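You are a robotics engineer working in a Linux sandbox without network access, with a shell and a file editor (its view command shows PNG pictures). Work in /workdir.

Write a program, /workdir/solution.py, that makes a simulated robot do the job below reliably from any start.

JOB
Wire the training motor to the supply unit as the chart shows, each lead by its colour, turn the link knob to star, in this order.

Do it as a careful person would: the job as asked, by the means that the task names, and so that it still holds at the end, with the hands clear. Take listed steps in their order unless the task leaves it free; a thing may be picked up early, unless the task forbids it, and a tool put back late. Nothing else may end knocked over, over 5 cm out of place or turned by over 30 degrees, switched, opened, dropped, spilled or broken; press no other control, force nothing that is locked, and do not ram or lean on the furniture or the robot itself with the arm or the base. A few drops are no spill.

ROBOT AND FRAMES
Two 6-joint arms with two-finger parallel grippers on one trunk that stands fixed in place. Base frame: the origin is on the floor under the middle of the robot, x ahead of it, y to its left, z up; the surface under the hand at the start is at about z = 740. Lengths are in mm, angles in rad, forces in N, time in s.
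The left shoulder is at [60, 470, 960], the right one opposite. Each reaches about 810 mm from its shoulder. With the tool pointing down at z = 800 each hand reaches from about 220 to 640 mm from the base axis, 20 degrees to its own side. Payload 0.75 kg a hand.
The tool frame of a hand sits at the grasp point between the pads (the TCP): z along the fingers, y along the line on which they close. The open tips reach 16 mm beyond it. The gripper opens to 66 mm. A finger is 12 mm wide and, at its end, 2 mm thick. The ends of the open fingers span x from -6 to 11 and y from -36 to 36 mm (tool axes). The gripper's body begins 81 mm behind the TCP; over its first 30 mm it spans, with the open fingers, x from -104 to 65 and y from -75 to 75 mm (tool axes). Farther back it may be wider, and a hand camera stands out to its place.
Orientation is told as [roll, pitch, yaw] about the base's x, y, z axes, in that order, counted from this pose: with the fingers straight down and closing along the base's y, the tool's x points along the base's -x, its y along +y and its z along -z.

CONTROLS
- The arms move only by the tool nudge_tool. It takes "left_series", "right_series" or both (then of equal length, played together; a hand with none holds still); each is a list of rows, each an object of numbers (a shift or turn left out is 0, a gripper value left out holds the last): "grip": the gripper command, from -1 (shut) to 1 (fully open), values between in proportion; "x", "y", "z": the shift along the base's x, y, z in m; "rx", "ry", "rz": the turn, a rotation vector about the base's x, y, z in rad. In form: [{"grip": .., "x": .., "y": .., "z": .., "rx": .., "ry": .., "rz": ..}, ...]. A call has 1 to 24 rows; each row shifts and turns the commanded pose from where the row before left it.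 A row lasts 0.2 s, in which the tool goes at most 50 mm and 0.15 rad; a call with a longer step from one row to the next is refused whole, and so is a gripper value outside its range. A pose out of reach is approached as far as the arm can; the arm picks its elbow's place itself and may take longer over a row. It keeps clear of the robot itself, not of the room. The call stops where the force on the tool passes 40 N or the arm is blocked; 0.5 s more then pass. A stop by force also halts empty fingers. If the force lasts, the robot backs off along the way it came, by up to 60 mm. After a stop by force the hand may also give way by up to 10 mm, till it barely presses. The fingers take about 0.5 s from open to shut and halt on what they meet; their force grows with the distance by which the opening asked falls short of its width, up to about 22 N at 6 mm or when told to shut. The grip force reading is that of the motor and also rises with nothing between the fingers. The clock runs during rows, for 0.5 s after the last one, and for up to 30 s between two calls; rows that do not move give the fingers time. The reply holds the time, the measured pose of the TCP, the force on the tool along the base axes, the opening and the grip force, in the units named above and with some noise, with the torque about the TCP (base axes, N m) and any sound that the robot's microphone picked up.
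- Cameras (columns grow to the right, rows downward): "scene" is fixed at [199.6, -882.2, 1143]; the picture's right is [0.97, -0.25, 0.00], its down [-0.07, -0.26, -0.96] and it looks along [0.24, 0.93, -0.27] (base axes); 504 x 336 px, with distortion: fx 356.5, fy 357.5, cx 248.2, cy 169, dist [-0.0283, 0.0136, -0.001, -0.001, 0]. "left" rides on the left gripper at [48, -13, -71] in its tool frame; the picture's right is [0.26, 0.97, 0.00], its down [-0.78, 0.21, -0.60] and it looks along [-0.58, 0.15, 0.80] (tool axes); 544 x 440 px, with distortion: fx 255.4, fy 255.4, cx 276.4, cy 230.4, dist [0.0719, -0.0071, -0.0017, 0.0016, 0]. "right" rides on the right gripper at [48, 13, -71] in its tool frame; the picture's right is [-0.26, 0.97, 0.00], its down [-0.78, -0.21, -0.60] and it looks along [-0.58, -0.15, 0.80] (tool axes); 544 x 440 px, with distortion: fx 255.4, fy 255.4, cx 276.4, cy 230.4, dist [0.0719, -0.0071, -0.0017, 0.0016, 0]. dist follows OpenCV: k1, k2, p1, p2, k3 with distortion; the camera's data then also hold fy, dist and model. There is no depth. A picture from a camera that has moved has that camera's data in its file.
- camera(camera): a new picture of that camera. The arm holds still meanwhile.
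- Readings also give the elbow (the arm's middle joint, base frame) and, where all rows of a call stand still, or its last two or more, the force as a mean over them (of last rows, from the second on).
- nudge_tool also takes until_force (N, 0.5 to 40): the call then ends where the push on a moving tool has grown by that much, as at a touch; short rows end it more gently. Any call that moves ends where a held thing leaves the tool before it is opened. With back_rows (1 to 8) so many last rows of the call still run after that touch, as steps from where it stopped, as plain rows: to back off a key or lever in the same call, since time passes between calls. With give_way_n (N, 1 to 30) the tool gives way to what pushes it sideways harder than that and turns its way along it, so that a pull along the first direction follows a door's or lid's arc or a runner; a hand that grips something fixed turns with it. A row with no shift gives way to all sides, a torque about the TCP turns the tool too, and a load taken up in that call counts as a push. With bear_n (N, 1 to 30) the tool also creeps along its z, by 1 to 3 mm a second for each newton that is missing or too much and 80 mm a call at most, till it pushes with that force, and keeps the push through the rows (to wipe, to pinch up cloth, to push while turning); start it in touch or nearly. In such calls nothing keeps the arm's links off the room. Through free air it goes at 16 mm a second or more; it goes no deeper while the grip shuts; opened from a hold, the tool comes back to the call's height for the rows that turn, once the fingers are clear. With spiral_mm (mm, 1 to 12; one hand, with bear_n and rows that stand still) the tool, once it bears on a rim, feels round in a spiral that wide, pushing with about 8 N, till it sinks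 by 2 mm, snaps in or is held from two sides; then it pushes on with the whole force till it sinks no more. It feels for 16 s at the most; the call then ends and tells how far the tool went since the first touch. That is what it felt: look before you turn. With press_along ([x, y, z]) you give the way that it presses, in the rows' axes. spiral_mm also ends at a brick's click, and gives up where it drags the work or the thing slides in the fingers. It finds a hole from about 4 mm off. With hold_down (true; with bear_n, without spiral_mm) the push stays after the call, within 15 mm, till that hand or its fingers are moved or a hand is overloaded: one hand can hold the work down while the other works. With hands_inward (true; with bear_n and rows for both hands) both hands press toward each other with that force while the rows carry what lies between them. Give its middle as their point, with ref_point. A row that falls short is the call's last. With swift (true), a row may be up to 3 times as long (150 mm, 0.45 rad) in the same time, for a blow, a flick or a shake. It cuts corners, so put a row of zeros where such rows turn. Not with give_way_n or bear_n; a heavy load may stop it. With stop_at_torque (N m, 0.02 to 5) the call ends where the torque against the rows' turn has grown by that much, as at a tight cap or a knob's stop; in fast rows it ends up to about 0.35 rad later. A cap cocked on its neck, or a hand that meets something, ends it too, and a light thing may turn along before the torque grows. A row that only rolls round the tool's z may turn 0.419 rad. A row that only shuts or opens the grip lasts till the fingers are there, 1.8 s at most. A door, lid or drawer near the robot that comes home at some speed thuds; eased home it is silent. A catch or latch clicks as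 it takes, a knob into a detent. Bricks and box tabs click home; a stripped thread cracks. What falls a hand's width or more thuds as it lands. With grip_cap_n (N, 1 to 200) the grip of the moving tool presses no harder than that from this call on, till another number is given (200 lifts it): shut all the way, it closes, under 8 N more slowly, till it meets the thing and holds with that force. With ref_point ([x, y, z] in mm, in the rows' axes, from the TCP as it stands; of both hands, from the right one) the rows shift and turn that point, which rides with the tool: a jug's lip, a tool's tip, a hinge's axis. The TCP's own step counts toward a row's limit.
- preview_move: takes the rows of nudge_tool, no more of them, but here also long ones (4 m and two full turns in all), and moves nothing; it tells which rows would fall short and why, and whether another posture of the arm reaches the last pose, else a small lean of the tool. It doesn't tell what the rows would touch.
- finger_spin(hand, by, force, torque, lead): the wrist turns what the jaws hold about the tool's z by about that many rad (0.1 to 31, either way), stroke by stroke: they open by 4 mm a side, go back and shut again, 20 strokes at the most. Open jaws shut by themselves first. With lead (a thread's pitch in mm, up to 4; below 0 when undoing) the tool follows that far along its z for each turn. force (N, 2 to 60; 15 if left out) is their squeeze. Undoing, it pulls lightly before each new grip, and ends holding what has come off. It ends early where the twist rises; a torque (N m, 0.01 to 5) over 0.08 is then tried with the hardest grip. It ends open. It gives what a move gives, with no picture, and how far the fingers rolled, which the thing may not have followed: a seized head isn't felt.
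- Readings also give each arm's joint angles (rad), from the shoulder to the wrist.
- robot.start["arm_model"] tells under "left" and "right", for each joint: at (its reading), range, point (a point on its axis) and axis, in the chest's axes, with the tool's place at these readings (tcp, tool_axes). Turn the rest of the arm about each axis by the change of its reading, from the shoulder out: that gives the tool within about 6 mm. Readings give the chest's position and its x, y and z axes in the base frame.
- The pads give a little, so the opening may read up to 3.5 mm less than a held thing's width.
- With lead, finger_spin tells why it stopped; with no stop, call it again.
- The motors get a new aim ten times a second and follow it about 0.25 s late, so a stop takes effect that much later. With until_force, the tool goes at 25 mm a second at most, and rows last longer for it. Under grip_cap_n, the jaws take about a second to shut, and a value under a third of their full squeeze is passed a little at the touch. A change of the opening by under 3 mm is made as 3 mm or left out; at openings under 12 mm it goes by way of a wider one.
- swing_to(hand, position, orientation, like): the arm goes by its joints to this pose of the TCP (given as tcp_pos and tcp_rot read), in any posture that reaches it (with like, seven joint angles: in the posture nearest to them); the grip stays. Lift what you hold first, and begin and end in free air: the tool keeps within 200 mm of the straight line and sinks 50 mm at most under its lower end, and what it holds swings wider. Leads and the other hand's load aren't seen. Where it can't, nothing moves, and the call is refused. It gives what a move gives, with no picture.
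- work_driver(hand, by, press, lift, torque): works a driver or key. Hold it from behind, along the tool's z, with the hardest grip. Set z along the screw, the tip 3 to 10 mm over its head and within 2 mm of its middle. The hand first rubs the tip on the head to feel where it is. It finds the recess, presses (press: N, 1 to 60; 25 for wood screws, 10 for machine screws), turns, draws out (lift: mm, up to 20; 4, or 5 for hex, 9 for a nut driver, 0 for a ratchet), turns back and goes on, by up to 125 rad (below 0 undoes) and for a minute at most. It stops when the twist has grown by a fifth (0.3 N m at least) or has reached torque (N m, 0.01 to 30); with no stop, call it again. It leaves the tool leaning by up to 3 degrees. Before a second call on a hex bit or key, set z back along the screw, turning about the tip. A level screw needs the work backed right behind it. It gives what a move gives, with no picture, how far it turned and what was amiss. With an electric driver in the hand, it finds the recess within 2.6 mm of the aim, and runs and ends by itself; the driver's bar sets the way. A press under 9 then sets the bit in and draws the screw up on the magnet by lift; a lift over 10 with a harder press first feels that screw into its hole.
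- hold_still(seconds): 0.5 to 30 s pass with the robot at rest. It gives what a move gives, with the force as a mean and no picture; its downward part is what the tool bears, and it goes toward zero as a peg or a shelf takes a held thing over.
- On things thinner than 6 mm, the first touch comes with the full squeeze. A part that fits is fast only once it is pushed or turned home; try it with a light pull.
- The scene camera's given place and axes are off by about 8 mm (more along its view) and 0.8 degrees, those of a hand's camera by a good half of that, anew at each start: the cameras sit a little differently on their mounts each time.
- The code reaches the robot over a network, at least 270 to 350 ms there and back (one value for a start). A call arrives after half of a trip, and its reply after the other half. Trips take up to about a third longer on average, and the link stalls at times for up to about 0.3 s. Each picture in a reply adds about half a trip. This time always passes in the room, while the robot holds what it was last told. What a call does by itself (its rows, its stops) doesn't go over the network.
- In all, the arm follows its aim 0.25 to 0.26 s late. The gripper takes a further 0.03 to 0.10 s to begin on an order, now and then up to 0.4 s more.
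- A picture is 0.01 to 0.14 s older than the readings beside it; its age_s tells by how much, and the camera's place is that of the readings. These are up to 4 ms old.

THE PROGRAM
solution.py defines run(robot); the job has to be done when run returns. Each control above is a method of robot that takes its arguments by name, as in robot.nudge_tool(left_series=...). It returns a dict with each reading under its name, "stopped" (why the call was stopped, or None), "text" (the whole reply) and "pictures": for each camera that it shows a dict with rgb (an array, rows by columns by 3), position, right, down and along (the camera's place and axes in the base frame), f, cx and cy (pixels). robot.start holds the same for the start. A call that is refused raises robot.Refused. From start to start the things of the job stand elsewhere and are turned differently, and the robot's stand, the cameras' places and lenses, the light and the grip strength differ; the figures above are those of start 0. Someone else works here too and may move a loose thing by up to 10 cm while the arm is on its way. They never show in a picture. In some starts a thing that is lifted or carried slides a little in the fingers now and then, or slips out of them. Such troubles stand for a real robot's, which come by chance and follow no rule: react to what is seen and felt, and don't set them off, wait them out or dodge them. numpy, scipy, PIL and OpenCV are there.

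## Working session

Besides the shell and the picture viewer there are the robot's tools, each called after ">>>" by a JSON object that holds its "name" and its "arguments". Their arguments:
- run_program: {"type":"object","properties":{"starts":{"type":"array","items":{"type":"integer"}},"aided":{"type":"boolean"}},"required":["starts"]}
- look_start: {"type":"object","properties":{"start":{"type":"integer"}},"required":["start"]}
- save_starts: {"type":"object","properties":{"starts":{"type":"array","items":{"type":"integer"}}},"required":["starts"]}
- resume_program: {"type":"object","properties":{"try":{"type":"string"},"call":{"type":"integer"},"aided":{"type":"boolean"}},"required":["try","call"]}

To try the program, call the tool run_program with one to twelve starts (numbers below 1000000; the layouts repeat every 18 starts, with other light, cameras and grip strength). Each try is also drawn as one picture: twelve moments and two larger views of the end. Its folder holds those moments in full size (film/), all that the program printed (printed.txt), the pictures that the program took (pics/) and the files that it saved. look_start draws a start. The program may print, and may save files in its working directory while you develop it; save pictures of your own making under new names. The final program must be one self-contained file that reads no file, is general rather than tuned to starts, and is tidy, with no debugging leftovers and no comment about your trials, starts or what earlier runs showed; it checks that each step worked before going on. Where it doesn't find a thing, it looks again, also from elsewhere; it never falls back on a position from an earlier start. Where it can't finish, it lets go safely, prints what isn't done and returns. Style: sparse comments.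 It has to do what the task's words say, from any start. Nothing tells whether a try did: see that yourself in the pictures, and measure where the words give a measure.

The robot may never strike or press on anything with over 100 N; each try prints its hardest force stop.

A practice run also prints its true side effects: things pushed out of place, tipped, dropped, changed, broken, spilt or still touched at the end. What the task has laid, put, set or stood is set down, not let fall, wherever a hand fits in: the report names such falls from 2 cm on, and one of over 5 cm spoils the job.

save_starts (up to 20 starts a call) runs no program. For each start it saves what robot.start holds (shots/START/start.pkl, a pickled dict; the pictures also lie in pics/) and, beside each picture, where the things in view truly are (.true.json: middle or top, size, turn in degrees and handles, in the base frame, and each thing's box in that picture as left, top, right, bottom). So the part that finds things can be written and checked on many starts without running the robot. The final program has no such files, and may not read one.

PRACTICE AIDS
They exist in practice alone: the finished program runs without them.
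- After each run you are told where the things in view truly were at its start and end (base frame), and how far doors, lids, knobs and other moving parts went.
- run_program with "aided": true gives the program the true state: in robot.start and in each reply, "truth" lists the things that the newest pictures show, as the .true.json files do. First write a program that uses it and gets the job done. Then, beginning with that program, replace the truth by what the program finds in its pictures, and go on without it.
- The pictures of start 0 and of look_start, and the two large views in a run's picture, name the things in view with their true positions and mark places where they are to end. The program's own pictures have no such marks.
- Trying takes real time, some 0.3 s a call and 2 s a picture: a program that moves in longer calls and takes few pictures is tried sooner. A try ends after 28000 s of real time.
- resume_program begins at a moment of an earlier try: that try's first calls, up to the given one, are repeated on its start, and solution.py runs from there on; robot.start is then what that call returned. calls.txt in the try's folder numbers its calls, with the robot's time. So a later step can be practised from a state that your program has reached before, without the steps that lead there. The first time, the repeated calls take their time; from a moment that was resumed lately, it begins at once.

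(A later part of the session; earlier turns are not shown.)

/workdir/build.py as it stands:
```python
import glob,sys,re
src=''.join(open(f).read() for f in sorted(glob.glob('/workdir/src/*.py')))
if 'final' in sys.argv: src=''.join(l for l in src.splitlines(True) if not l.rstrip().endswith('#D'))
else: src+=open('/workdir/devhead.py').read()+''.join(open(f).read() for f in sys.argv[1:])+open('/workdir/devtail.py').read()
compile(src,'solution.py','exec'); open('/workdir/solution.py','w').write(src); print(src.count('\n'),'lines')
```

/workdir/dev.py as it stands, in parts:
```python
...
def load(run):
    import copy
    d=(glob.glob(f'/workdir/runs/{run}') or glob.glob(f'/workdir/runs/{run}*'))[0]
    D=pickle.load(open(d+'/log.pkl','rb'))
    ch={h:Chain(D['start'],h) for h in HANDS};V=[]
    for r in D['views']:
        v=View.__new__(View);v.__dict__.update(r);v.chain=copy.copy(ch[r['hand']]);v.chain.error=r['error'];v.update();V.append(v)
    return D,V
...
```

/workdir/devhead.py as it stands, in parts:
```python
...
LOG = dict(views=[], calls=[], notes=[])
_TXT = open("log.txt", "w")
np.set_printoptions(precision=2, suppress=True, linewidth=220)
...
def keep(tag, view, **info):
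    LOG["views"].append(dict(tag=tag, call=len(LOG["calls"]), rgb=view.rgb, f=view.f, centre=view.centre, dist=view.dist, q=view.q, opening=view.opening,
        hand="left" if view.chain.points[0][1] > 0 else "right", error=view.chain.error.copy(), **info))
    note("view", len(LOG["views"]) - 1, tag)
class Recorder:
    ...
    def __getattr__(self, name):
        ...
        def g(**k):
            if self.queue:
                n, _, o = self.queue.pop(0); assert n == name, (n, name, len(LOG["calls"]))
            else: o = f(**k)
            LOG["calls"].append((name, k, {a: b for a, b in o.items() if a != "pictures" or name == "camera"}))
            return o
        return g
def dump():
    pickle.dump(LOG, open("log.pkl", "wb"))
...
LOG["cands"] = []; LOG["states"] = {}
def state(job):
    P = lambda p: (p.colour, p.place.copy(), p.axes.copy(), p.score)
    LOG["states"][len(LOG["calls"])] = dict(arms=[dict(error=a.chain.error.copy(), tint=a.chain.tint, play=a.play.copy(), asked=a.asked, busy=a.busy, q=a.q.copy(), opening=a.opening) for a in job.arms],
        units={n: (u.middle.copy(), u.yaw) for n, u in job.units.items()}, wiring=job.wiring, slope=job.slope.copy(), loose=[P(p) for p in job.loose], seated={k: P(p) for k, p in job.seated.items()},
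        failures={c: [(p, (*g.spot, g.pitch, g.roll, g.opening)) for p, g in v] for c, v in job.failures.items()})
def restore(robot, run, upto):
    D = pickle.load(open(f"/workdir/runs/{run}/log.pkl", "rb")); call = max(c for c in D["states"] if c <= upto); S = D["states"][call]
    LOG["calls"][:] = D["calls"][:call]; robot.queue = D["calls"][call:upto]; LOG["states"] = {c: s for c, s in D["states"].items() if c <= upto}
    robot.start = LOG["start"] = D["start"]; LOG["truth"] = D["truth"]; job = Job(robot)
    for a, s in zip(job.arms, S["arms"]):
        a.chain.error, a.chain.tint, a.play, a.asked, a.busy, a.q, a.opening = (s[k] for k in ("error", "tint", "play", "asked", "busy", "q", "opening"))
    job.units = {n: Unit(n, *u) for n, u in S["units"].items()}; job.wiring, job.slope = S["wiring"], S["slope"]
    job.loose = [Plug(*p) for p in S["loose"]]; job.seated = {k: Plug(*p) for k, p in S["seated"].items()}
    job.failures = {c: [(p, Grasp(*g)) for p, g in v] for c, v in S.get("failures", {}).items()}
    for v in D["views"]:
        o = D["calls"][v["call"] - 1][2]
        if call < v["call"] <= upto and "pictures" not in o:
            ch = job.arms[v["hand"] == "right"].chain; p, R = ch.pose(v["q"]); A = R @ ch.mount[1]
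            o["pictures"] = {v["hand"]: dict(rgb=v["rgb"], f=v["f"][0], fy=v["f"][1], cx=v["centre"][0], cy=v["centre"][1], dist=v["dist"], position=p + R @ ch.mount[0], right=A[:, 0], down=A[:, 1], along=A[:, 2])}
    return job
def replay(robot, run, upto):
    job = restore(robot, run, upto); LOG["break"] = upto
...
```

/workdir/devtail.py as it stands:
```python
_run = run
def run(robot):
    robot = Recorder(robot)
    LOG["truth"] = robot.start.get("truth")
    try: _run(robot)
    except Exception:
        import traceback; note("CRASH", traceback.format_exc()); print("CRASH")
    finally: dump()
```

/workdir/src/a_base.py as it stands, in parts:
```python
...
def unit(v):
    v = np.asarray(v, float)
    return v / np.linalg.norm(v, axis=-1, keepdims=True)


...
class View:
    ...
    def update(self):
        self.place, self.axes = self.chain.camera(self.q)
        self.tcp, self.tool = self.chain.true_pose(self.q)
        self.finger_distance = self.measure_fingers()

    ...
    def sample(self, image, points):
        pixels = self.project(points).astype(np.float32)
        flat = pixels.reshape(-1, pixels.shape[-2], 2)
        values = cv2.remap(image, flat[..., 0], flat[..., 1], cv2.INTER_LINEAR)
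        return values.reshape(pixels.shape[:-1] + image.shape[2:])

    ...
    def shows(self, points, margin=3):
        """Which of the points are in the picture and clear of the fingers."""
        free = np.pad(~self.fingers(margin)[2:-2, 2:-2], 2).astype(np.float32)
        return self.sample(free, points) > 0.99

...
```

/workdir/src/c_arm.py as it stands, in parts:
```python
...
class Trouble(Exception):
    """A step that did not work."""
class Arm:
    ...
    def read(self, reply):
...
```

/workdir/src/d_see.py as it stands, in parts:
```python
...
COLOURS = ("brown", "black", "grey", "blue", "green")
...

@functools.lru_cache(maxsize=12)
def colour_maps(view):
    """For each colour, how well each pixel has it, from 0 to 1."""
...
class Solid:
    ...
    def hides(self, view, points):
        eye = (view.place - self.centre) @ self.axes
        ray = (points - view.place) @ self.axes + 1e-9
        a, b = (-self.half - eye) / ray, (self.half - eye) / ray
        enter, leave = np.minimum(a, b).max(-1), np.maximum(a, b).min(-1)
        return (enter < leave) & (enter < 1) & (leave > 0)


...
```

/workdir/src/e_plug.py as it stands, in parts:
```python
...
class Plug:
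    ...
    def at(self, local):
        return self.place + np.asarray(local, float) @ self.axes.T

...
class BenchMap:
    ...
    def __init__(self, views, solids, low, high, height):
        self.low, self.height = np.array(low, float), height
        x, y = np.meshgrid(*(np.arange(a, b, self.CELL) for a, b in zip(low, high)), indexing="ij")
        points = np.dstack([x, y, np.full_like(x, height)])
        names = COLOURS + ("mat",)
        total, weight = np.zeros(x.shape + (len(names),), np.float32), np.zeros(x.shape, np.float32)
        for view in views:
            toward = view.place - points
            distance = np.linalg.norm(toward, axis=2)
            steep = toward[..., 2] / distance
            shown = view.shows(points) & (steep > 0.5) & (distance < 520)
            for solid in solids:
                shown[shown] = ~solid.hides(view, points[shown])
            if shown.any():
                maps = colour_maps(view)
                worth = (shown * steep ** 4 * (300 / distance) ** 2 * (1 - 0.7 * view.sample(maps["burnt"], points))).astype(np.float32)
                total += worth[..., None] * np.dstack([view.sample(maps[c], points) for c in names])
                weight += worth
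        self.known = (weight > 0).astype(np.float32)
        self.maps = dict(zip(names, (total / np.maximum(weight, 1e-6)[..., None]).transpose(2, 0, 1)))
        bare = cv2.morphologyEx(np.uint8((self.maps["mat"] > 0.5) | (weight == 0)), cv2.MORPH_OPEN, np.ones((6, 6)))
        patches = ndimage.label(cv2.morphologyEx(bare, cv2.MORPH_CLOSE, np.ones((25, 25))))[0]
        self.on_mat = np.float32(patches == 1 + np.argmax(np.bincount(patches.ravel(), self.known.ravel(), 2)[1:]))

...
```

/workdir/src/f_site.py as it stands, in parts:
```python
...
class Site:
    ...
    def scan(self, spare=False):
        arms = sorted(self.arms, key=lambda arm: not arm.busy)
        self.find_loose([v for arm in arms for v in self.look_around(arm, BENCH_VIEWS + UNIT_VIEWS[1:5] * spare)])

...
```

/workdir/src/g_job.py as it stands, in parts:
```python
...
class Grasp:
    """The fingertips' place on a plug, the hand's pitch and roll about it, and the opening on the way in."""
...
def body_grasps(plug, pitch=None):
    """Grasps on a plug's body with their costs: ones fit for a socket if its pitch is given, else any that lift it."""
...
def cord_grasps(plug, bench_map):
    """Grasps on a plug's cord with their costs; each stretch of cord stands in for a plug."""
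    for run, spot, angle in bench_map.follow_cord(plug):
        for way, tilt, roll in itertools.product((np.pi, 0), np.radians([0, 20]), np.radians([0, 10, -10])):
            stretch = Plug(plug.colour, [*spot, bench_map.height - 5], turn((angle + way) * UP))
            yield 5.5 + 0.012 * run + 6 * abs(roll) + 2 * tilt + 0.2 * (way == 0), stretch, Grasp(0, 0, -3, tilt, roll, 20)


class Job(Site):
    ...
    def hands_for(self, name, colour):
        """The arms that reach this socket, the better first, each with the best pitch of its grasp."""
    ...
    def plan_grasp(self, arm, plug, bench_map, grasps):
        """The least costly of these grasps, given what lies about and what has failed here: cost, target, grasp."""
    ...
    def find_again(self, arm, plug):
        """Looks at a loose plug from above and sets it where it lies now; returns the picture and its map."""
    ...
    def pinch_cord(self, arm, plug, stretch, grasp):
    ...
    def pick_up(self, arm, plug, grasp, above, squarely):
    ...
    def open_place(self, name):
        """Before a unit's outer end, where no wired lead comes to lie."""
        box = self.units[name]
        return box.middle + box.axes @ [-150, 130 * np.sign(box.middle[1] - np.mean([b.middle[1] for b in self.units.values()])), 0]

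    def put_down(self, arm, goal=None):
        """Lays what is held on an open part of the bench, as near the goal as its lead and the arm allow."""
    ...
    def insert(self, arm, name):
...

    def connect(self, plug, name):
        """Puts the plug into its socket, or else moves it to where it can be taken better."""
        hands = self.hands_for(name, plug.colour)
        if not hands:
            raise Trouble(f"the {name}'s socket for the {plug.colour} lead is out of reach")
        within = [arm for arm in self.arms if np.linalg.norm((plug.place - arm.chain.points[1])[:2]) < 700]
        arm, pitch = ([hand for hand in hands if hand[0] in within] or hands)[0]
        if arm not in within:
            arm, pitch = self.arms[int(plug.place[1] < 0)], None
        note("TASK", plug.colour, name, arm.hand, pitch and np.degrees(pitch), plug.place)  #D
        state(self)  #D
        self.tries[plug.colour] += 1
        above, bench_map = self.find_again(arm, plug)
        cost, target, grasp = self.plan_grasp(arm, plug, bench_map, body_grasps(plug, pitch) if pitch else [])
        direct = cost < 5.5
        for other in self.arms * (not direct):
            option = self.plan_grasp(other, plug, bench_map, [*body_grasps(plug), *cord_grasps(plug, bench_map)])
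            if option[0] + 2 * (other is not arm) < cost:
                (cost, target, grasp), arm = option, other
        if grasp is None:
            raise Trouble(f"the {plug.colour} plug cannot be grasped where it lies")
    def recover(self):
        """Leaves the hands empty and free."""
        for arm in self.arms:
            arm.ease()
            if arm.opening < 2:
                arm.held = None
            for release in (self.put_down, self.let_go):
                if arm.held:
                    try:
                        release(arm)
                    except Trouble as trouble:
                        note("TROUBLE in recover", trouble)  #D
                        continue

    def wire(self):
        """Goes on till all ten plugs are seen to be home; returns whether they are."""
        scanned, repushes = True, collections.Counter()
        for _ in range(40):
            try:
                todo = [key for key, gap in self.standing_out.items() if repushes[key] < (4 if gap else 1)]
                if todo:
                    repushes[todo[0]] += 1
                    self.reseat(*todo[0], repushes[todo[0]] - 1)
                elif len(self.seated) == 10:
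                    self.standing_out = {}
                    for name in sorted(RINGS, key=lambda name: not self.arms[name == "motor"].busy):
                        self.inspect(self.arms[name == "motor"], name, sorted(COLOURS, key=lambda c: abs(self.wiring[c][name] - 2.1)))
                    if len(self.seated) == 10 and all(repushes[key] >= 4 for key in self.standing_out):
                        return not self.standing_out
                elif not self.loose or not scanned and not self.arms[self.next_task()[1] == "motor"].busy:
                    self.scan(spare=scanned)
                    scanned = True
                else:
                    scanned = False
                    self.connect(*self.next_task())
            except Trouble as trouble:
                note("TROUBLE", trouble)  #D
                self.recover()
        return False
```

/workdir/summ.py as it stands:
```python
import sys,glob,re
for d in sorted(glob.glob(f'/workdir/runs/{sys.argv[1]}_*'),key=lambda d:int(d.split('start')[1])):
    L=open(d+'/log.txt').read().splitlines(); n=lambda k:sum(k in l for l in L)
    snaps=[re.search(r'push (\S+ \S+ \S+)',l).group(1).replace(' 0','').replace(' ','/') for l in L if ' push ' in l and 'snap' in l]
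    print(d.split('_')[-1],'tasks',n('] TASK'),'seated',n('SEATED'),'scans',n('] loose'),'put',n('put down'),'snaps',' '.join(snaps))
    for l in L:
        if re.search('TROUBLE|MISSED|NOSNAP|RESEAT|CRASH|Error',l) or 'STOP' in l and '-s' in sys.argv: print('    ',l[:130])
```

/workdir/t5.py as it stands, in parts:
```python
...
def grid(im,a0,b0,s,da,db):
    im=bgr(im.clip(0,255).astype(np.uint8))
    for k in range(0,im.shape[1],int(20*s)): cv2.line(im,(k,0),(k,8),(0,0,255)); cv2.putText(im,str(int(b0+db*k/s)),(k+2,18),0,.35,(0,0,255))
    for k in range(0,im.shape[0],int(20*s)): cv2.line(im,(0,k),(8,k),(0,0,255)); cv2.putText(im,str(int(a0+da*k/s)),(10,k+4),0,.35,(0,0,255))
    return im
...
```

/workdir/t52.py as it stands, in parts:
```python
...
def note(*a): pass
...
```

```bash
cd /workdir && python - <<'EOF'
import re
s=open('src/g_job.py').read()
a=s.index('    def connect(self, plug, name):'); b=s.index('    def recover(self):')
s=s[:a]+'''    def choose_grasp(self, arm, plug, pitch, bench_map):
        """A grasp fit for the socket unless one that only shifts the plug is surer: arm, target, grasp, whether it is fit."""
        options = [(*self.plan_grasp(arm, plug, bench_map, body_grasps(plug, pitch) if pitch else []), arm, True)]
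        if options[0][0] > 5.5:
            grasps = [*body_grasps(plug), *cord_grasps(plug, bench_map)]
            options += [(*self.plan_grasp(other, plug, bench_map, grasps), other, False) for other in self.arms]
        _, target, grasp, arm, fit = min(options, key=lambda option: option[0] + 2 * (option[3] is not arm))
        if grasp is None:
            raise Trouble(f"the {plug.colour} plug cannot be grasped where it lies")
        return arm, target, grasp, fit

    def connect(self, plug, name):
        """Puts the plug into its socket, or else moves it to where it can be taken better."""
        self.tries[plug.colour] += 1
        hands = self.hands_for(name, plug.colour)
        if not hands:
            raise Trouble(f"the {name}'s socket for the {plug.colour} lead is out of reach")
        within = [arm for arm in self.arms if np.linalg.norm((plug.place - arm.chain.points[1])[:2]) < 700]
        arm, pitch = ([hand for hand in hands if hand[0] in within] or hands)[0]
        if arm not in within:
            arm, pitch = self.arms[int(plug.place[1] < 0)], None
        note("TASK", plug.colour, name, arm.hand, pitch and np.degrees(pitch), plug.place)  #D
        state(self, plug)  #D
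        above, bench_map = self.find_again(arm, plug)
        arm, target, grasp, fit = self.choose_grasp(arm, plug, pitch, bench_map)
        self.failures[plug.colour].append((plug.place, target is plug, target.at(grasp.spot), grasp.roll))
        goal = self.open_place(name)
        if target is plug:
            self.pick_up(arm, plug, grasp, above, fit)
        else:
            self.pinch_cord(arm, plug, target, grasp)
            goal = goal + np.linalg.norm(target.place - plug.place) * unit(goal - plug.place)
        if fit:
            self.insert(arm, name)
        else:
            self.put_down(arm, goal)

'''+s[b:]
s=s.replace('''        scanned, repushes = True, collections.Counter()
''','''        scanned, seated_then, repushes = True, 0, collections.Counter()
''')
s=s.replace('''                    self.scan(spare=scanned)
                    scanned = True
''','''                    self.scan(spare=len(self.seated) <= seated_then)
                    scanned, seated_then = True, len(self.seated)
''')
open('src/g_job.py','w').write(s)
s=open('devhead.py').read()
s=s.replace("def state(job):","def state(job, plug):")
s=s.replace("failures={c: [(p, (*g.spot, g.pitch, g.roll, g.opening)) for p, g in v] for c, v in job.failures.items()})",
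 "fails={c: list(v) for c, v in job.failures.items()}, tries={c: n - (c == plug.colour) for c, n in job.tries.items()}, not_there=[P(p) for p in job.not_there], standing_out=dict(job.standing_out))")
s=s.replace("""job.failures = {c: [(p, Grasp(*g)) for p, g in v] for c, v in S.get("failures", {}).items()}""",
 """job.failures.update(S.get("fails", {})); job.tries.update(S.get("tries", {})); job.not_there = [Plug(*p) for p in S.get("not_there", [])]; job.standing_out = S.get("standing_out", {})""")
open('devhead.py','w').write(s)
EOF
cat t35.py; cat t52.py; cat dev.py; cat exp_s.py; python build.py
```

```text
exec(open('dev.py').read())
def job_at(run,call):
    D,V=load(run); S=D['states'][max(c for c in D['states'] if c<=call)]
    class R: start=D['start']
    job=Job(R)
    for a,s in zip(job.arms,S['arms']): a.chain.error,a.chain.tint=s['error'],s['tint']
    job.units={n:Unit(n,*u) for n,u in S['units'].items()}; job.wiring,job.slope=S['wiring'],S['slope']
    job.loose=[Plug(*p) for p in S['loose']]; job.seated={k:Plug(*p) for k,p in S['seated'].items()}
    for v in V: v.chain.tint=job.arms[v.hand=='right'].chain.tint
    return D,V,job
LOG=dict(cands=[],calls=[])
if __name__=='__main__':
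    D,V,job=job_at('020_start6',110); v=V[33]; c=np.array([537,-272,743.])
    m=BenchMap([v],job.solids(3),c[:2]-150,c[:2]+150,job.bench(c)+7.5)
    for col in ('black','grey'): print(col,[(p.place,round(p.score,2)) for p in m.plugs(col)])
    print([(p.place,p.score) for p in job.plugs_in([v],m,'black')],LOG['cands'])
    cv2.imwrite('v/a.png',cv2.resize(draw_map(m),None,fx=3,fy=3))
    p=v.project(c+[0,0,6]).astype(int); print(v.rgb[p[1],p[0]],v.rgb[p[1],p[0]+40],v.rgb[p[1],p[0]-40])
exec(open('t35.py').read().split("if __name__")[0])
from multiprocessing import Pool
def note(*a): pass
def one(run):
    D,V=load(run); groups=[]; out=[]
    for v in V:
        if v.tag in('survey','sockets'):
            if groups and v.call-groups[-1][-1].call<6: groups[-1].append(v)
            else: groups.append([v])
    for g in groups:
        later=[c for c in D['states'] if c>=g[-1].call]
        if not later: continue
        _,V2,job=job_at(run,min(later)); W=[v for v in V2 if g[0].call<=v.call<=g[-1].call]
        for v in W: v.chain.error=job.arms[v.hand=='right'].chain.error; v.update()
        m=BenchMap(W,job.solids(4),(190,-560),(640,560),job.bench([400,0])+7.5); line=''
        for col in COLOURS:
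            T=[np.array(t['centre']) for c in D['calls'][g[0].call:g[-1].call] for t in c[2].get('truth',[]) if t['name']==col+' plug' and t['centre'][2]<775]
            F=job.plugs_in(W,m,col) if job.open_sockets(col) else []
            ok=[bool(T) and min(np.linalg.norm(p.at([8,0,0])-t) for t in T)<14 for p in F]
            real=[p.score for p,k in zip(F,ok) if k]; false=[p.score for p,k in zip(F,ok) if not k]
            if len(real)<len(job.open_sockets(col)): line+=f' MISSING {col}'
            if real and min(real)<1.35: line+=f' {col} {min(real):.2f}'
            if false and max(false)>1.0: line+=f' {col}X{max(false):.2f}'
        out.append(f'[{g[-1].call}]{line}')
    return run+' '+' | '.join(out)
if __name__=='__main__':
    with Pool(6) as P:
        for l in P.imap(one,[d.split('/')[1] for a in sys.argv[1:] for d in sorted(glob.glob(f'runs/{a}_start*'))]): print(l)
import glob,pickle,time,sys,json
for f in sorted(glob.glob('/workdir/src/*.py')): exec(compile(open(f).read(),f,'exec'))
from mont import mont
np.set_printoptions(precision=2,suppress=True,linewidth=220)
def load0(run):
    D=pickle.load(open(f'/workdir/runs/{run}/log.pkl','rb'))
    ch={h:Chain(D['start'],h) for h in HANDS}
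    V=[View(l[2]['pictures'][l[1]],ch[l[1]],np.array(l[3][l[1]+'_joint angles'])[JOINTS],l[3][l[1]+'_gripper_width']) for l in D['log']]
    return D,ch,V
def bgr(a): return cv2.cvtColor(np.ascontiguousarray(a),cv2.COLOR_RGB2BGR)
def errstr(e): return f'off {np.degrees(e[:6])} cam {e[6:9]} {np.degrees(e[9:])}'
def load(run):
    import copy
    d=(glob.glob(f'/workdir/runs/{run}') or glob.glob(f'/workdir/runs/{run}*'))[0]
    D=pickle.load(open(d+'/log.pkl','rb'))
    ch={h:Chain(D['start'],h) for h in HANDS};V=[]
    for r in D['views']:
        v=View.__new__(View);v.__dict__.update(r);v.chain=copy.copy(ch[r['hand']]);v.chain.error=r['error'];v.update();V.append(v)
    return D,V
def note(*a): print(*a)
def keep(*a,**k): pass
def load10(s,run='010'):
    D,V=load(f'{run}_start{s}')
    ch={h:Chain(D['start'],h) for h in HANDS}
    for h in HANDS: ch[h].error=D['err'][h]
    for v in V: v.chain=ch[v.hand]; v.update()
    T=D['truth']; P=[]
    for t in T:
        if t['name'].endswith('plug'):
            c=np.array(t['centre']); L=[u for u in T if u['name']==t['name'].replace('plug','lead')]
            e=min(L[0]['corners'],key=lambda q:np.linalg.norm(q-c)); P.append((t['name'].split()[0],c,unit(c-e)))
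    kn=np.array([t for t in T if t['name']=='link knob'][0]['pivot'])
    return D,V,ch,P,kn
def loadc(s,run='010'):
    D,V,ch,P,kn=load10(s,run); C=pickle.load(open(f'/workdir/runs/{run}_start{s}/cal.pkl','rb'))
    for h in ch: ch[h].error=C['err'][h]; ch[h].tint=C['tint'][h]
    for v in V: v.update()
    return D,V,ch,P,kn,{n:Unit(n,*a) for n,a in C['U'].items()},C['marks']
def dots(im,v,X,col=(0,0,255),r=2,sc=1):
    for p in v.project(np.array(X,float).reshape(-1,3)): cv2.circle(im,tuple(np.round(((p+.5)*sc-.5)*8).astype(int)),r*8,col,-1,cv2.LINE_AA,3)
CC=dict(brown=(30,80,160),black=(0,0,0),grey=(150,150,150),blue=(255,60,0),green=(0,180,0),mat=(200,240,255))
def draw_map(m):
    im=sum(m.maps[c][...,None]*np.array(CC[c]) for c in CC)/np.maximum(sum(m.maps.values()),1e-3)[...,None]+(1-m.known[...,None])*[255,200,255]
    return np.ascontiguousarray(np.clip(im,0,255).astype(np.uint8))
def crop(v,plug,txt='',r=60,sc=2,more=()):
    im=cv2.resize(bgr(v.rgb),None,fx=sc,fy=sc,interpolation=cv2.INTER_CUBIC)
    for p,col in list(more)+[(plug,(0,0,255))]:
        L=outline(p,v)[0]
        if len(L):
            for q in v.project(p.at(L)):
                x,y=np.round((q+.5)*sc-.5).astype(int)
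                if 0<=y<im.shape[0] and 0<=x<im.shape[1]: im[y,x]=col
    c=np.clip(v.project(plug.place),0,[543,439]); im=cv2.getRectSubPix(im,(2*r*sc,2*r*sc),tuple(map(float,np.round(c*sc)+.5)))
    cv2.putText(im,txt,(2,12),0,.42,(255,0,255),1); return im

def run(robot):
    job = replay(robot, "021_start16", 109); arm = job.arms[0]; name = "supply"
    tip = arm.held.at([PIN_TIP, 0, 0]); axes = job.units[name].axes; s = job.socket(name, arm.held.colour)
    def rep(t): note(t, arm.reply["time_s"], arm.pose[0] + arm.pose[1] @ tip - s, arm.force, arm.heard, pose_truth(arm, arm.held.colour, s), [l for l in arm.reply["text"].splitlines() if not l.startswith(("left_", "right_", "chest", "time", "left joints"))])
    way = [float(x) for x in axes[:, 0]]; R = arm.pose[1]
    rep("start")
    arm.nudge([{"x": 0.0}] * 2, press_along=way, bear_n=9, spiral_mm=5); rep("spiral")
    arm.nudge([{"x": 0.0}] * 3); rep("still")
    arm.nudge([{"x": 0.004}] * 4, until_force=0.5); rep("until")
    arm.nudge([{"x": 0.0}] * 3); rep("still")
    job.push_home(arm, name, R); rep("pushed")
    job.leave_plug(arm, name)
1849 lines
```

```bash
cd /workdir && time python t52.py 021 2>&1 | tail -20
```

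```text
021_start0 [62] brownX1.03 | [227] brownX1.20
021_start1 [62] | [195] | [292] grey 1.33 | [367] grey 1.24 | [393] grey 1.30
021_start10 [62] brownX1.15 grey 1.32 | [216] brownX1.04
021_start11 [62] MISSING brown brownX1.66 MISSING black blackX1.48 MISSING blue blueX1.66 MISSING green greenX1.67 | [219] brownX1.12
021_start13 [62] | [225]
021_start14 [62] brownX1.18 | [206] brownX1.15 | [346] brownX1.16 | [394] brownX1.04
021_start16 [62] | [233] | [363] | [474]
021_start2 [62] brownX1.13 | [200] brownX1.03 | [399] brownX1.19
021_start4 [62] brownX1.23 | [198] brownX1.25 | [359]
021_start6 [62] | [215] | [421] black 1.17
021_start7 [62] | [110] | [265] | [383]
021_start8 [62] | [213]
real	2m23.286s
user	4m6.539s
sys	0m22.415s
```

>>> {"name": "run_program", "arguments": {"starts": [1,3,5,9,12,15,17,4,6,16,2,14], "aided": true}}

```text
start 1: the simulator could not run this start; take another

start 3: the simulator could not run this start; take another

start 5: the simulator could not run this start; take another

start 9: the simulator could not run this start; take another

start 12: the simulator could not run this start; take another

start 15: the simulator could not run this start; take another

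start 17: the simulator could not run this start; take another

start 4: the simulator could not run this start; take another

start 6: the simulator could not run this start; take another

start 16: the simulator could not run this start; take another

start 2: the simulator could not run this start; take another

start 14: the simulator could not run this start; take another
```

```bash
cd /workdir && ls runs | tail -15 && df -h . /tmp && free -m && (cd /tmp && python -c "
import importlib.util
s=importlib.util.spec_from_file_location('s','/workdir/solution.py'); m=importlib.util.module_from_spec(s); s.loader.exec_module(m); print('loads', m.run)") ; ps aux | head -20
```

```text
021_start7
021_start8
022_start16
023_start1
023_start12
023_start14
023_start15
023_start16
023_start17
023_start2
023_start3
023_start4
023_start5
023_start6
023_start9
Filesystem      Size  Used Avail Use% Mounted on
/dev/vda        252G  4.2G   78G   6% /
/dev/vda        252G  4.2G   78G   6% /
               total        used        free      shared  buff/cache   available
Mem:            3984         342        3685          13         160        3642
Swap:              0           0           0
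loads <function run at 0x7f4607cc7380>
USER       PID %CPU %MEM    VSZ   RSS TTY      STAT START   TIME COMMAND
root         1  0.5  0.3  65900 13556 ?        S<Ll 08:01   1:58 /process_api --firecracker-init --addr 0.0.0.0:2024 --max-ws-buffer-size 32768 --block-local-connections --log-vsock-port 5002 --control-vsock-port 5001 --listen-vsock-port 2024 --tcp-readiness-only --auth-required
root         2  0.0  0.0      0     0 ?        S    08:01   0:00 [kthreadd]
root         3  0.0  0.0      0     0 ?        S    08:01   0:00 [pool_workqueue_release]
root         4  0.0  0.0      0     0 ?        I<   08:01   0:00 [kworker/R-rcu_gp]
root         5  0.0  0.0      0     0 ?        I<   08:01   0:00 [kworker/R-sync_wq]
root         6  0.0  0.0      0     0 ?        I<   08:01   0:00 [kworker/R-kvfree_rcu_reclaim]
root         7  0.0  0.0      0     0 ?        I<   08:01   0:00 [kworker/R-slub_flushwq]
root         8  0.0  0.0      0     0 ?        I<   08:01   0:00 [kworker/R-netns]
root        10  0.0  0.0      0     0 ?        I<   08:01   0:00 [kworker/0:0H-kblockd]
root        13  0.0  0.0      0     0 ?        I<   08:01   0:00 [kworker/R-mm_percpu_wq]
root        14  0.0  0.0      0     0 ?        S    08:01   0:01 [ksoftirqd/0]
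root        15  0.0  0.0      0     0 ?        I    08:01   0:05 [rcu_preempt]
root        16  0.0  0.0      0     0 ?        S    08:01   0:00 [rcu_exp_par_gp_kthread_worker/0]
root        17  0.0  0.0      0     0 ?        S    08:01   0:00 [rcu_exp_gp_kthread_worker]
root        18  0.0  0.0      0     0 ?        S    08:01   0:00 [migration/0]
root        19  0.0  0.0      0     0 ?        I<   08:01   0:00 [kworker/R-vmap_drain]
root        20  0.0  0.0      0     0 ?        I<   08:01   0:00 [kworker/R-vmap_drain_helpers]
root        21  0.0  0.0      0     0 ?        S    08:01   0:00 [cpuhp/0]
root        22  0.0  0.0      0     0 ?        S    08:01   0:00 [cpuhp/1]
```

```bash
cd /workdir && ls -la --time-style=full-iso runs/023_start1 runs/023_start3 runs/023_start17; for d in runs/023_*; do echo $d $(ls $d | wc -l) $(wc -l < $d/log.txt 2>/dev/null) $(tail -1 $d/log.txt 2>/dev/null | cut -c1-120); done; dmesg 2>/dev/null | tail -20
```

```text
runs/023_start1:
total 140
drwxr-xr-x  4 agent agent  4096 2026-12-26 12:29:03.407781321 +0000 .
drwxr-xr-x 62 agent agent  4096 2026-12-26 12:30:24.363785191 +0000 ..
drwxr-xr-x  2 agent agent 20480 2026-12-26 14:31:12.996131721 +0000 .link
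-rw-r--r--  1 agent agent  9816 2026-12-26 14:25:49.096116237 +0000 log.txt
drwxr-xr-x  2 agent agent  4096 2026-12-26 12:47:27.999834127 +0000 pics
-rw-r--r--  1 agent agent     0 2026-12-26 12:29:03.054324638 +0000 printed.txt
-rw-r--r--  1 agent agent 97967 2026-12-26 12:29:02.534251473 +0000 solution.py

runs/023_start17:
total 144
drwxr-xr-x  4 agent agent  4096 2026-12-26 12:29:02.623781283 +0000 .
drwxr-xr-x 62 agent agent  4096 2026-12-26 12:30:24.363785191 +0000 ..
drwxr-xr-x  2 agent agent 20480 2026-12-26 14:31:26.076132347 +0000 .link
-rw-r--r--  1 agent agent 13505 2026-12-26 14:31:26.044132345 +0000 log.txt
drwxr-xr-x  2 agent agent  4096 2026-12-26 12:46:43.719832011 +0000 pics
-rw-r--r--  1 agent agent     0 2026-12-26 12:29:02.261874347 +0000 printed.txt
-rw-r--r--  1 agent agent 97967 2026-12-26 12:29:01.635364224 +0000 solution.py

runs/023_start3:
total 148
drwxr-xr-x  4 agent agent  4096 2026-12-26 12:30:24.335785190 +0000 .
drwxr-xr-x 62 agent agent  4096 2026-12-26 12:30:24.363785191 +0000 ..
drwxr-xr-x  2 agent agent 20480 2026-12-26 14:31:28.511056995 +0000 .link
-rw-r--r--  1 agent agent 12869 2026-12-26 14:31:28.508132463 +0000 log.txt
drwxr-xr-x  2 agent agent  4096 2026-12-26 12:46:27.363721448 +0000 pics
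-rw-r--r--  1 agent agent     0 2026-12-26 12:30:24.008796649 +0000 printed.txt
-rw-r--r--  1 agent agent 97967 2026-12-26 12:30:23.413344602 +0000 solution.py
runs/023_start1 4 180 [258] ring [ 0. -0.42 -0.02] roll -0.0 527.67
runs/023_start12 4 224 [307] shut 12.1 [-1.55 0. 14.94] 15.19 T[ 292 -157 747] e[-1.3 -0.1 -2.4]
runs/023_start14 4 224 [305] TASK brown supply left 15.0 [509.52 211.86 746.88]
runs/023_start15 4 219 [307] TASK black supply left 15.0 [321.16 157.5 747.38]
runs/023_start16 4 230 [311] TASK brown motor right 15.0 [ 350.06 -234.9 746.43]
runs/023_start17 4 227 [307] ring [-0. 0.33 0.25] roll 0.0 358.81
runs/023_start2 4 234 [320] TASK brown motor right 15.0 [ 390.79 -174.97 750.51]
runs/023_start3 4 216 [294] grasp right 1.55 (True, array([-8. , 0. , -2.8]), array([15., 0.]), 18)
runs/023_start4 4 227 [307] grasp right 0.38 (True, array([-4. , 0. , -2.8]), array([15., 0.]), 26)
runs/023_start5 4 231 [318] grasp right 1.86 (True, array([-4. , 0. , -2.8]), array([15., -8.]), 18)
runs/023_start6 4 183 [255] grasp right 2.3 (True, array([-4. , 0. , -1.2]), array([15., 0.]), 26)
runs/023_start9 4 224 [307] ring [ 0. -0.31 -0.09] roll -12.0 543.57
```

```bash
cd /workdir && python summ.py 023 -s
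```

```text
start1 tasks 8 seated 5 scans 2 put 2 snaps 21/-0.7 18/-0.7 18/-0.7 18/-0.7 18/-0.7
start2 tasks 11 seated 8 scans 2 put 2 snaps 21/-0.7 18/-0.7 21/-0.7 21/-0.7 21/-0.7 22/-2.5 21/-0.7 21/-0.7
start3 tasks 9 seated 8 scans 2 put 0 snaps 21/-0.7 21/-0.7 22/-2.5 18/-0.7 18/-0.7 21/-0.7 22/-2.5 21/-0.7
start4 tasks 12 seated 8 scans 2 put 1 snaps 22/-2.5 15/-0.7 21/-0.7 22/-2.5 21/-0.7 21/-0.7 18/-0.7 18/-0.7
     [112] TROUBLE the left arm cannot reach [225. 130. 846.]
     [166] TROUBLE the left arm cannot reach [225. 145. 846.]
start5 tasks 11 seated 7 scans 2 put 1 snaps 21/-0.7 21/-0.7 18/-0.7 22/-2.5 21/-0.7 22/-2.5 18/-0.7
     [152] TROUBLE the fingers do not get down beside the grey plug
     [315] TROUBLE the fingers do not get down beside the grey plug
start6 tasks 8 seated 6 scans 2 put 1 snaps 21/-0.7 18/-0.7 22/-2.5 18/-0.7 22/-2.5 18/-0.7
start9 tasks 8 seated 7 scans 3 put 0 snaps 22/-2.5 22/-2.5 21/-0.7 21/-0.7 15/-0.7 22/-2.5 9
     [209] MISSED
     [211] STOP stopped in row 2 (right hand): it sank and bears again, or is held from two sides; the commanded pose is now the measur
     [266] MISSED
     [268] STOP stopped in row 2 (right hand): it sank and bears again, or is held from two sides; the commanded pose is now the measur
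start12 tasks 9 seated 8 scans 2 put 0 snaps 21/-0.7 22/-2.5 22/-2.5 22/-2.5 21/-0.7 21/-0.7 22/-2.5 21/-0.7
start14 tasks 9 seated 6 scans 2 put 1 snaps 22/-2.5 21/-0.7 22/-2.5 21/-0.7 22/-2.5 22/-2.5 22/-2.5
     [111] STOP stopped in row 5 (left hand): the arm was blocked; the commanded pose is now the measured one
     [113] NOSNAP supply blue T[522 -10 788] t90
     [116] RESEAT supply blue 0.0 right
     [133] STOP stopped in row 5 (right hand): the force on the tool passed its limit at 40 N (the readings are from after the stop); t
     [135] NOSNAP supply blue T[521 -10 788] t90
start15 tasks 10 seated 7 scans 3 put 1 snaps 21/-0.7 22/-2.5 22/-2.5 18/-0.7 18/-0.7 18/-0.7 18/-0.7
     [261] TROUBLE the grey plug is not where it was
start16 tasks 8 seated 7 scans 2 put 0 snaps 18/-0.7 15/-0.7 22/-2.5 18/-0.7 21/-0.7 18/-0.7 22/-2.5
     [114] MISSED
     [137] STOP stopped in row 3 (left hand): the arm was blocked; the commanded pose is now the measured one
     [139] NOSNAP supply blue T[466  90 788] t89
     [142] RESEAT supply blue 5.03 left
start17 tasks 9 seated 8 scans 2 put 0 snaps 22/-2.5 22/-2.5 18/-0.7 18/-0.7 18/-0.7 21/-0.7 22/-2.5 22/-2.5
```

```bash
cd /workdir && head -c 1500 runs/023_start3/.link/answer0; echo; echo; cat runs/023_start3/.link/call294; echo; head -c 1500 runs/023_start3/.link/answer294; echo; ls runs/023_start3/pics | tail -5; cat runs/023_start3/pics/$(ls runs/023_start3/pics | tail -2 | head -1)
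```

```text
{"stopped": null, "text": "time_s: 0.0\nleft_tcp_pos: [276.3, 87.7, 1056.8]\nleft_tcp_rot: [0.021, 0.012, -0.004]\nleft_contact_force: [-0.2, 0.5, -0.5]\nleft_moment: [-0.03, -0.05, 0.01]\nleft_gripper_width: 66.0\nleft_finger_force: 0.1\nleft_joint angles: [1.056, 0.298, 0.0, 1.182, 0.002, 1.686, 1.051]\nleft_elbow: [132.0, 344.0, 1229.1]\nright_tcp_pos: [284.4, -211.4, 1136.6]\nright_tcp_rot: [-0.014, 0.012, 0.003]\nright_contact_force: [0.2, 0.5, -0.5]\nright_moment: [0.02, 0.0, -0.02]\nright_gripper_width: 66.0\nright_finger_force: 0.1\nright_joint angles: [0.855, -0.012, 0.0, 1.328, 0.002, 1.845, 0.852]\nright_elbow: [96.9, -428.0, 1261.1]\nchest position: [-0.1, 0.0, 959.9]\nchest axes: [[1.0, 0.0, 0.0], [0.0, 1.0, 0.0], [0.0, 0.0, 1.0]]", "time_s": 0.0, "left_tcp_pos": [276.3, 87.7, 1056.8], "left_tcp_rot": [0.021, 0.012, -0.004], "left_contact_force": [-0.2, 0.5, -0.5], "left_moment": [-0.03, -0.05, 0.01], "left_gripper_width": 66.0, "left_finger_force": 0.1, "left_joint angles": [1.056, 0.298, 0.0, 1.182, 0.002, 1.686, 1.051], "left_elbow": [132.0, 344.0, 1229.1], "right_tcp_pos": [284.4, -211.4, 1136.6], "right_tcp_rot": [-0.014, 0.012, 0.003], "right_contact_force": [0.2, 0.5, -0.5], "right_moment": [0.02, 0.0, -0.02], "right_gripper_width": 66.0, "right_finger_force": 0.1, "right_joint angles": [0.855, -0.012, 0.0, 1.328, 0.002, 1.845, 0.852], "right_elbow": [96.9, -428.0, 1261.1], "chest position": [-0.1, 0.0, 959.9], "chest axes": [[1.0, 0.0, 0.0], [0.0, 1.0, 0.

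{"name": "camera", "input": {"camera": "right"}, "slept": 0.0}
{"stopped": null, "text": "taken", "taken": "", "truth": [{"name": "brown lead", "centre": [410.0, -6.0, 763.0], "corners": [[427.0, 134.0, 773.0], [426.0, -139.0, 769.0], [490.0, -170.0, 788.0], [490.0, 160.0, 788.0]], "top_z": 788.0}, {"name": "brown plug", "centre": [522.0, 160.0, 788.0], "size": [13.0, 13.0, 48.0], "yaw": -98.0, "tilt": 90, "foot_top_z": [781.0, 795.0]}, {"name": "brown plug", "centre": [522.0, -170.0, 788.0], "size": [13.0, 13.0, 48.0], "yaw": -84.0, "tilt": 90, "foot_top_z": [781.0, 795.0]}, {"name": "black lead", "centre": [405.0, -27.0, 761.0], "corners": [[389.0, 67.0, 750.0], [380.0, -140.0, 760.0], [490.0, -130.0, 787.0], [490.0, 120.0, 788.0]], "top_z": 788.0}, {"name": "black plug", "centre": [522.0, 120.0, 788.0], "size": [13.0, 13.0, 48.0], "yaw": -72.0, "tilt": 90, "foot_top_z": [781.0, 795.0]}, {"name": "black plug", "centre": [522.0, -130.0, 788.0], "size": [13.0, 13.0, 48.0], "yaw": -162.0, "tilt": 91, "foot_top_z": [781.0, 795.0]}, {"name": "grey lead", "centre": [384.0, -85.0, 754.0], "corners": [[383.0, -303.0, 747.0], [383.0, -303.0, 747.0], [490.0, 80.0, 788.0], [453.0, 75.0, 783.0]], "top_z": 788.0}, {"name": "grey plug", "centre": [522.0, 80.0, 788.0], "size": [13.0, 13.0, 48.0], "yaw": -93.0, "tilt": 90, "foot_top_z": [781.0, 795.0]}, {"name": "grey plug", "centre": [389.0, -334.0, 746.0], "size": [13.0, 13.0, 48.0], "yaw": -174.0, "tilt": 90, "foot_top_z": [740.0, 753.0]}, {"name": "blue lead", "centre": [432.0, -82.0, 753.0], "cor
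309_right.png
317_right.json
317_right.png
333_right.json
333_right.png
{"position": [387.7, -300.2, 960.7], "right": [0.9783, -0.2047, -0.0331], "down": [-0.1511, -0.813, 0.5623], "along": [-0.142, -0.5451, -0.8263], "f": 255.4, "cx": 276.4, "cy": 230.4, "fy": 255.4, "dist": [0.0719, -0.0071, -0.0017, 0.0016, 0], "model": "radial", "age_s": 0.135}
```

```bash
cd /workdir && python - <<'EOF'
s=open('link.py').read()
a=s.index("        P=a.get"); b=s.index("        a['pictures']=out")
s=s[:a]+"""        out={}
        for k,f in (a.get('pictures') or {}).items():
            c=json.load(open(f'{s.d}/{f}.json')); c['rgb']=cv2.imread(f'{s.d}/{f}.png')[...,::-1].copy(); out[k]=c
"""+s[b:]
open('link.py','w').write(s)
EOF
python mem2.py 023_start3 300
```

```text
imports (92, 92)
find_features 49 (126, 132) (175, 179) 0.1
find_features 49 (175, 179) (175, 182) 0.1
find_features 49 (175, 182) (175, 189) 0.1
adjust 49 (178, 189) (178, 192) 1.9
adjust 49 (178, 192) (182, 194) 2.0
adjust 49 (182, 194) (179, 201) 1.1
calibrate 49 (119, 120) (179, 201) 9.7
find_units 49 (179, 201) (261, 261) 0.8
chart_picture 49 (261, 261) (287, 286) 1.3
ring_tracks 49 (287, 286) (287, 287) 0.4
find_features 62 (288, 288) (299, 299) 0.1
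adjust 62 (299, 299) (265, 314) 3.7
adjust 62 (265, 314) (259, 314) 3.6
adjust 62 (260, 314) (260, 314) 2.2
calibrate 62 (288, 288) (260, 314) 15.5
__init__ 62 (260, 314) (344, 344) 5.1
plugs_in 62 (344, 344) (344, 344) 0.9
plugs_in 62 (344, 344) (344, 344) 0.9
plugs_in 62 (344, 344) (344, 344) 1.4
plugs_in 62 (344, 344) (344, 344) 0.9
plan_grasp 64 (344, 344) (344, 344) 1.0
plan_grasp 169 (344, 344) (344, 344) 1.1
__init__ 213 (344, 344) (345, 345) 2.4
plugs_in 213 (345, 345) (345, 345) 0.9
plan_grasp 215 (345, 345) (345, 345) 1.3
plan_grasp 294 (345, 345) (345, 345) 1.0
end 295 (345, 345) 58.41776082 CacheInfo(hits=67, misses=104, maxsize=12, currsize=12)
```

```bash
cd /workdir && python - <<'EOF'
s=open('src/d_see.py').read()
s=s.replace("@functools.lru_cache(maxsize=12)","@functools.lru_cache(maxsize=3)")
open('src/d_see.py','w').write(s)
s=open('src/e_plug.py').read()
a=s.index("        points = np.dstack([x, y, np.full_like(x, height)])"); b=s.index("        self.known = ")
s=s[:a]+'''        grid, names = np.dstack([x, y, np.full_like(x, height)]), COLOURS + ("mat",)
        total, weight = np.zeros(x.shape + (len(names),), np.float32), np.zeros(x.shape, np.float32)
        for view, rows in itertools.product(views, [slice(k, k + 60) for k in range(0, len(x), 60)]):
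            points = grid[rows]
            distance = np.linalg.norm(view.place - points, axis=2)
            steep = (view.place[2] - height) / distance
            shown = view.shows(points) & (steep > 0.5) & (distance < 520)
            for solid in solids:
                shown[shown] = ~solid.hides(view, points[shown])
            if shown.any():
                seen = view.sample(np.dstack([colour_maps(view)[c] for c in names + ("burnt",)]), points)
                worth = shown * steep ** 4 * (300 / distance) ** 2 * (1 - 0.7 * seen[..., -1])
                total[rows] += worth[..., None] * seen[..., :-1]
                weight[rows] += worth
'''+s[b:]
open('src/e_plug.py','w').write(s)

s=open('devhead.py').read()
s=s.replace('rgb=view.rgb, f=view.f','rgb=LOG["npics"] - 1, f=view.f')
s=s.replace('''            LOG["calls"].append((name, k, {a: b for a, b in o.items() if a != "pictures" or name == "camera"}))
''','''            rec = {a: b for a, b in o.items() if a != "pictures"}
            if name == "camera":
                h = k["camera"]; _RGB.write(np.ascontiguousarray(o["pictures"][h]["rgb"], np.uint8).tobytes()); _RGB.flush()
                rec["pictures"] = {h: {**o["pictures"][h], "rgb": LOG["npics"]}}; LOG["npics"] += 1
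            LOG["calls"].append((name, k, pickle.dumps(rec)))
            if len(LOG["calls"]) % 60 == 0: dump()
''')
s=s.replace('_TXT = open("log.txt", "w")','_TXT = open("log.txt", "w"); _RGB = open("rgb.bin", "wb"); LOG["npics"] = 0')
s=s.replace('''LOG["calls"][:] = D["calls"][:call]; robot.queue = D["calls"][call:upto];''','''LOG["calls"][:] = D["calls"][:call]; D["calls"] = [(n, k, pickle.loads(o) if isinstance(o, bytes) else o) for n, k, o in D["calls"]]; robot.queue = D["calls"][call:upto];''')
a=s.index('    for v in D["views"]:'); b=s.index('    return job\ndef replay')
s=s[:a]+'''    for _, _, o in robot.queue:
        for p in o.get("pictures", {}).values():
            if isinstance(p["rgb"], int): p["rgb"] = np.array(np.memmap(f"/workdir/runs/{run}/rgb.bin", np.uint8, "r").reshape(-1, 440, 544, 3)[p["rgb"]])
'''+s[b:]
open('devhead.py','w').write(s)
s=open('dev.py').read()
s=s.replace('''    for r in D['views']:
        v=View''','''    D['calls']=[(n,k,pickle.loads(o) if isinstance(o,bytes) else o) for n,k,o in D['calls']]
    for r in D['views']:
        if isinstance(r['rgb'],int): r['rgb']=np.array(np.memmap(d+'/rgb.bin',np.uint8,'r').reshape(-1,440,544,3)[r['rgb']])
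        v=View''')
open('dev.py','w').write(s)
EOF
python mem2.py 023_start3 300
```

```text
imports (92, 91)
find_features 49 (126, 133) (175, 178) 0.1
find_features 49 (175, 178) (175, 182) 0.1
find_features 49 (175, 182) (175, 190) 0.1
adjust 49 (178, 190) (178, 193) 1.9
adjust 49 (178, 193) (179, 198) 2.0
adjust 49 (179, 198) (179, 202) 1.0
calibrate 49 (119, 120) (179, 202) 9.5
find_units 49 (179, 202) (195, 202) 0.7
chart_picture 49 (196, 202) (218, 218) 1.3
read_chart 49 (218, 218) (219, 219) 0.0
find_features 62 (220, 220) (232, 232) 0.1
adjust 62 (232, 232) (198, 248) 3.8
adjust 62 (199, 248) (193, 248) 3.8
adjust 62 (193, 248) (193, 248) 2.2
calibrate 62 (220, 220) (193, 248) 16.2
__init__ 62 (193, 248) (227, 248) 2.8
plugs_in 62 (227, 248) (231, 248) 0.8
plugs_in 62 (231, 248) (233, 248) 1.1
plugs_in 62 (233, 248) (233, 248) 1.0
plugs_in 62 (233, 248) (233, 248) 1.5
plugs_in 62 (233, 248) (233, 248) 1.0
plan_grasp 64 (233, 248) (233, 248) 1.1
plan_grasp 169 (233, 248) (233, 248) 1.2
__init__ 213 (233, 248) (233, 248) 1.6
plugs_in 213 (233, 248) (233, 248) 0.7
plugs_in 213 (233, 248) (233, 248) 1.0
plan_grasp 215 (233, 248) (233, 248) 1.4
plan_grasp 294 (233, 248) (233, 248) 1.1
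end 295 (233, 248) 57.691614455 CacheInfo(hits=1533, misses=124, maxsize=3, currsize=3)
```

```bash
cd /workdir && python build.py && grep -n "" runs/023_start14/log.txt | sed -n '/\[9[0-9]\] TASK/,/\[136\]/p' | cut -c1-200 | head -80
```

```text
1851 lines
```

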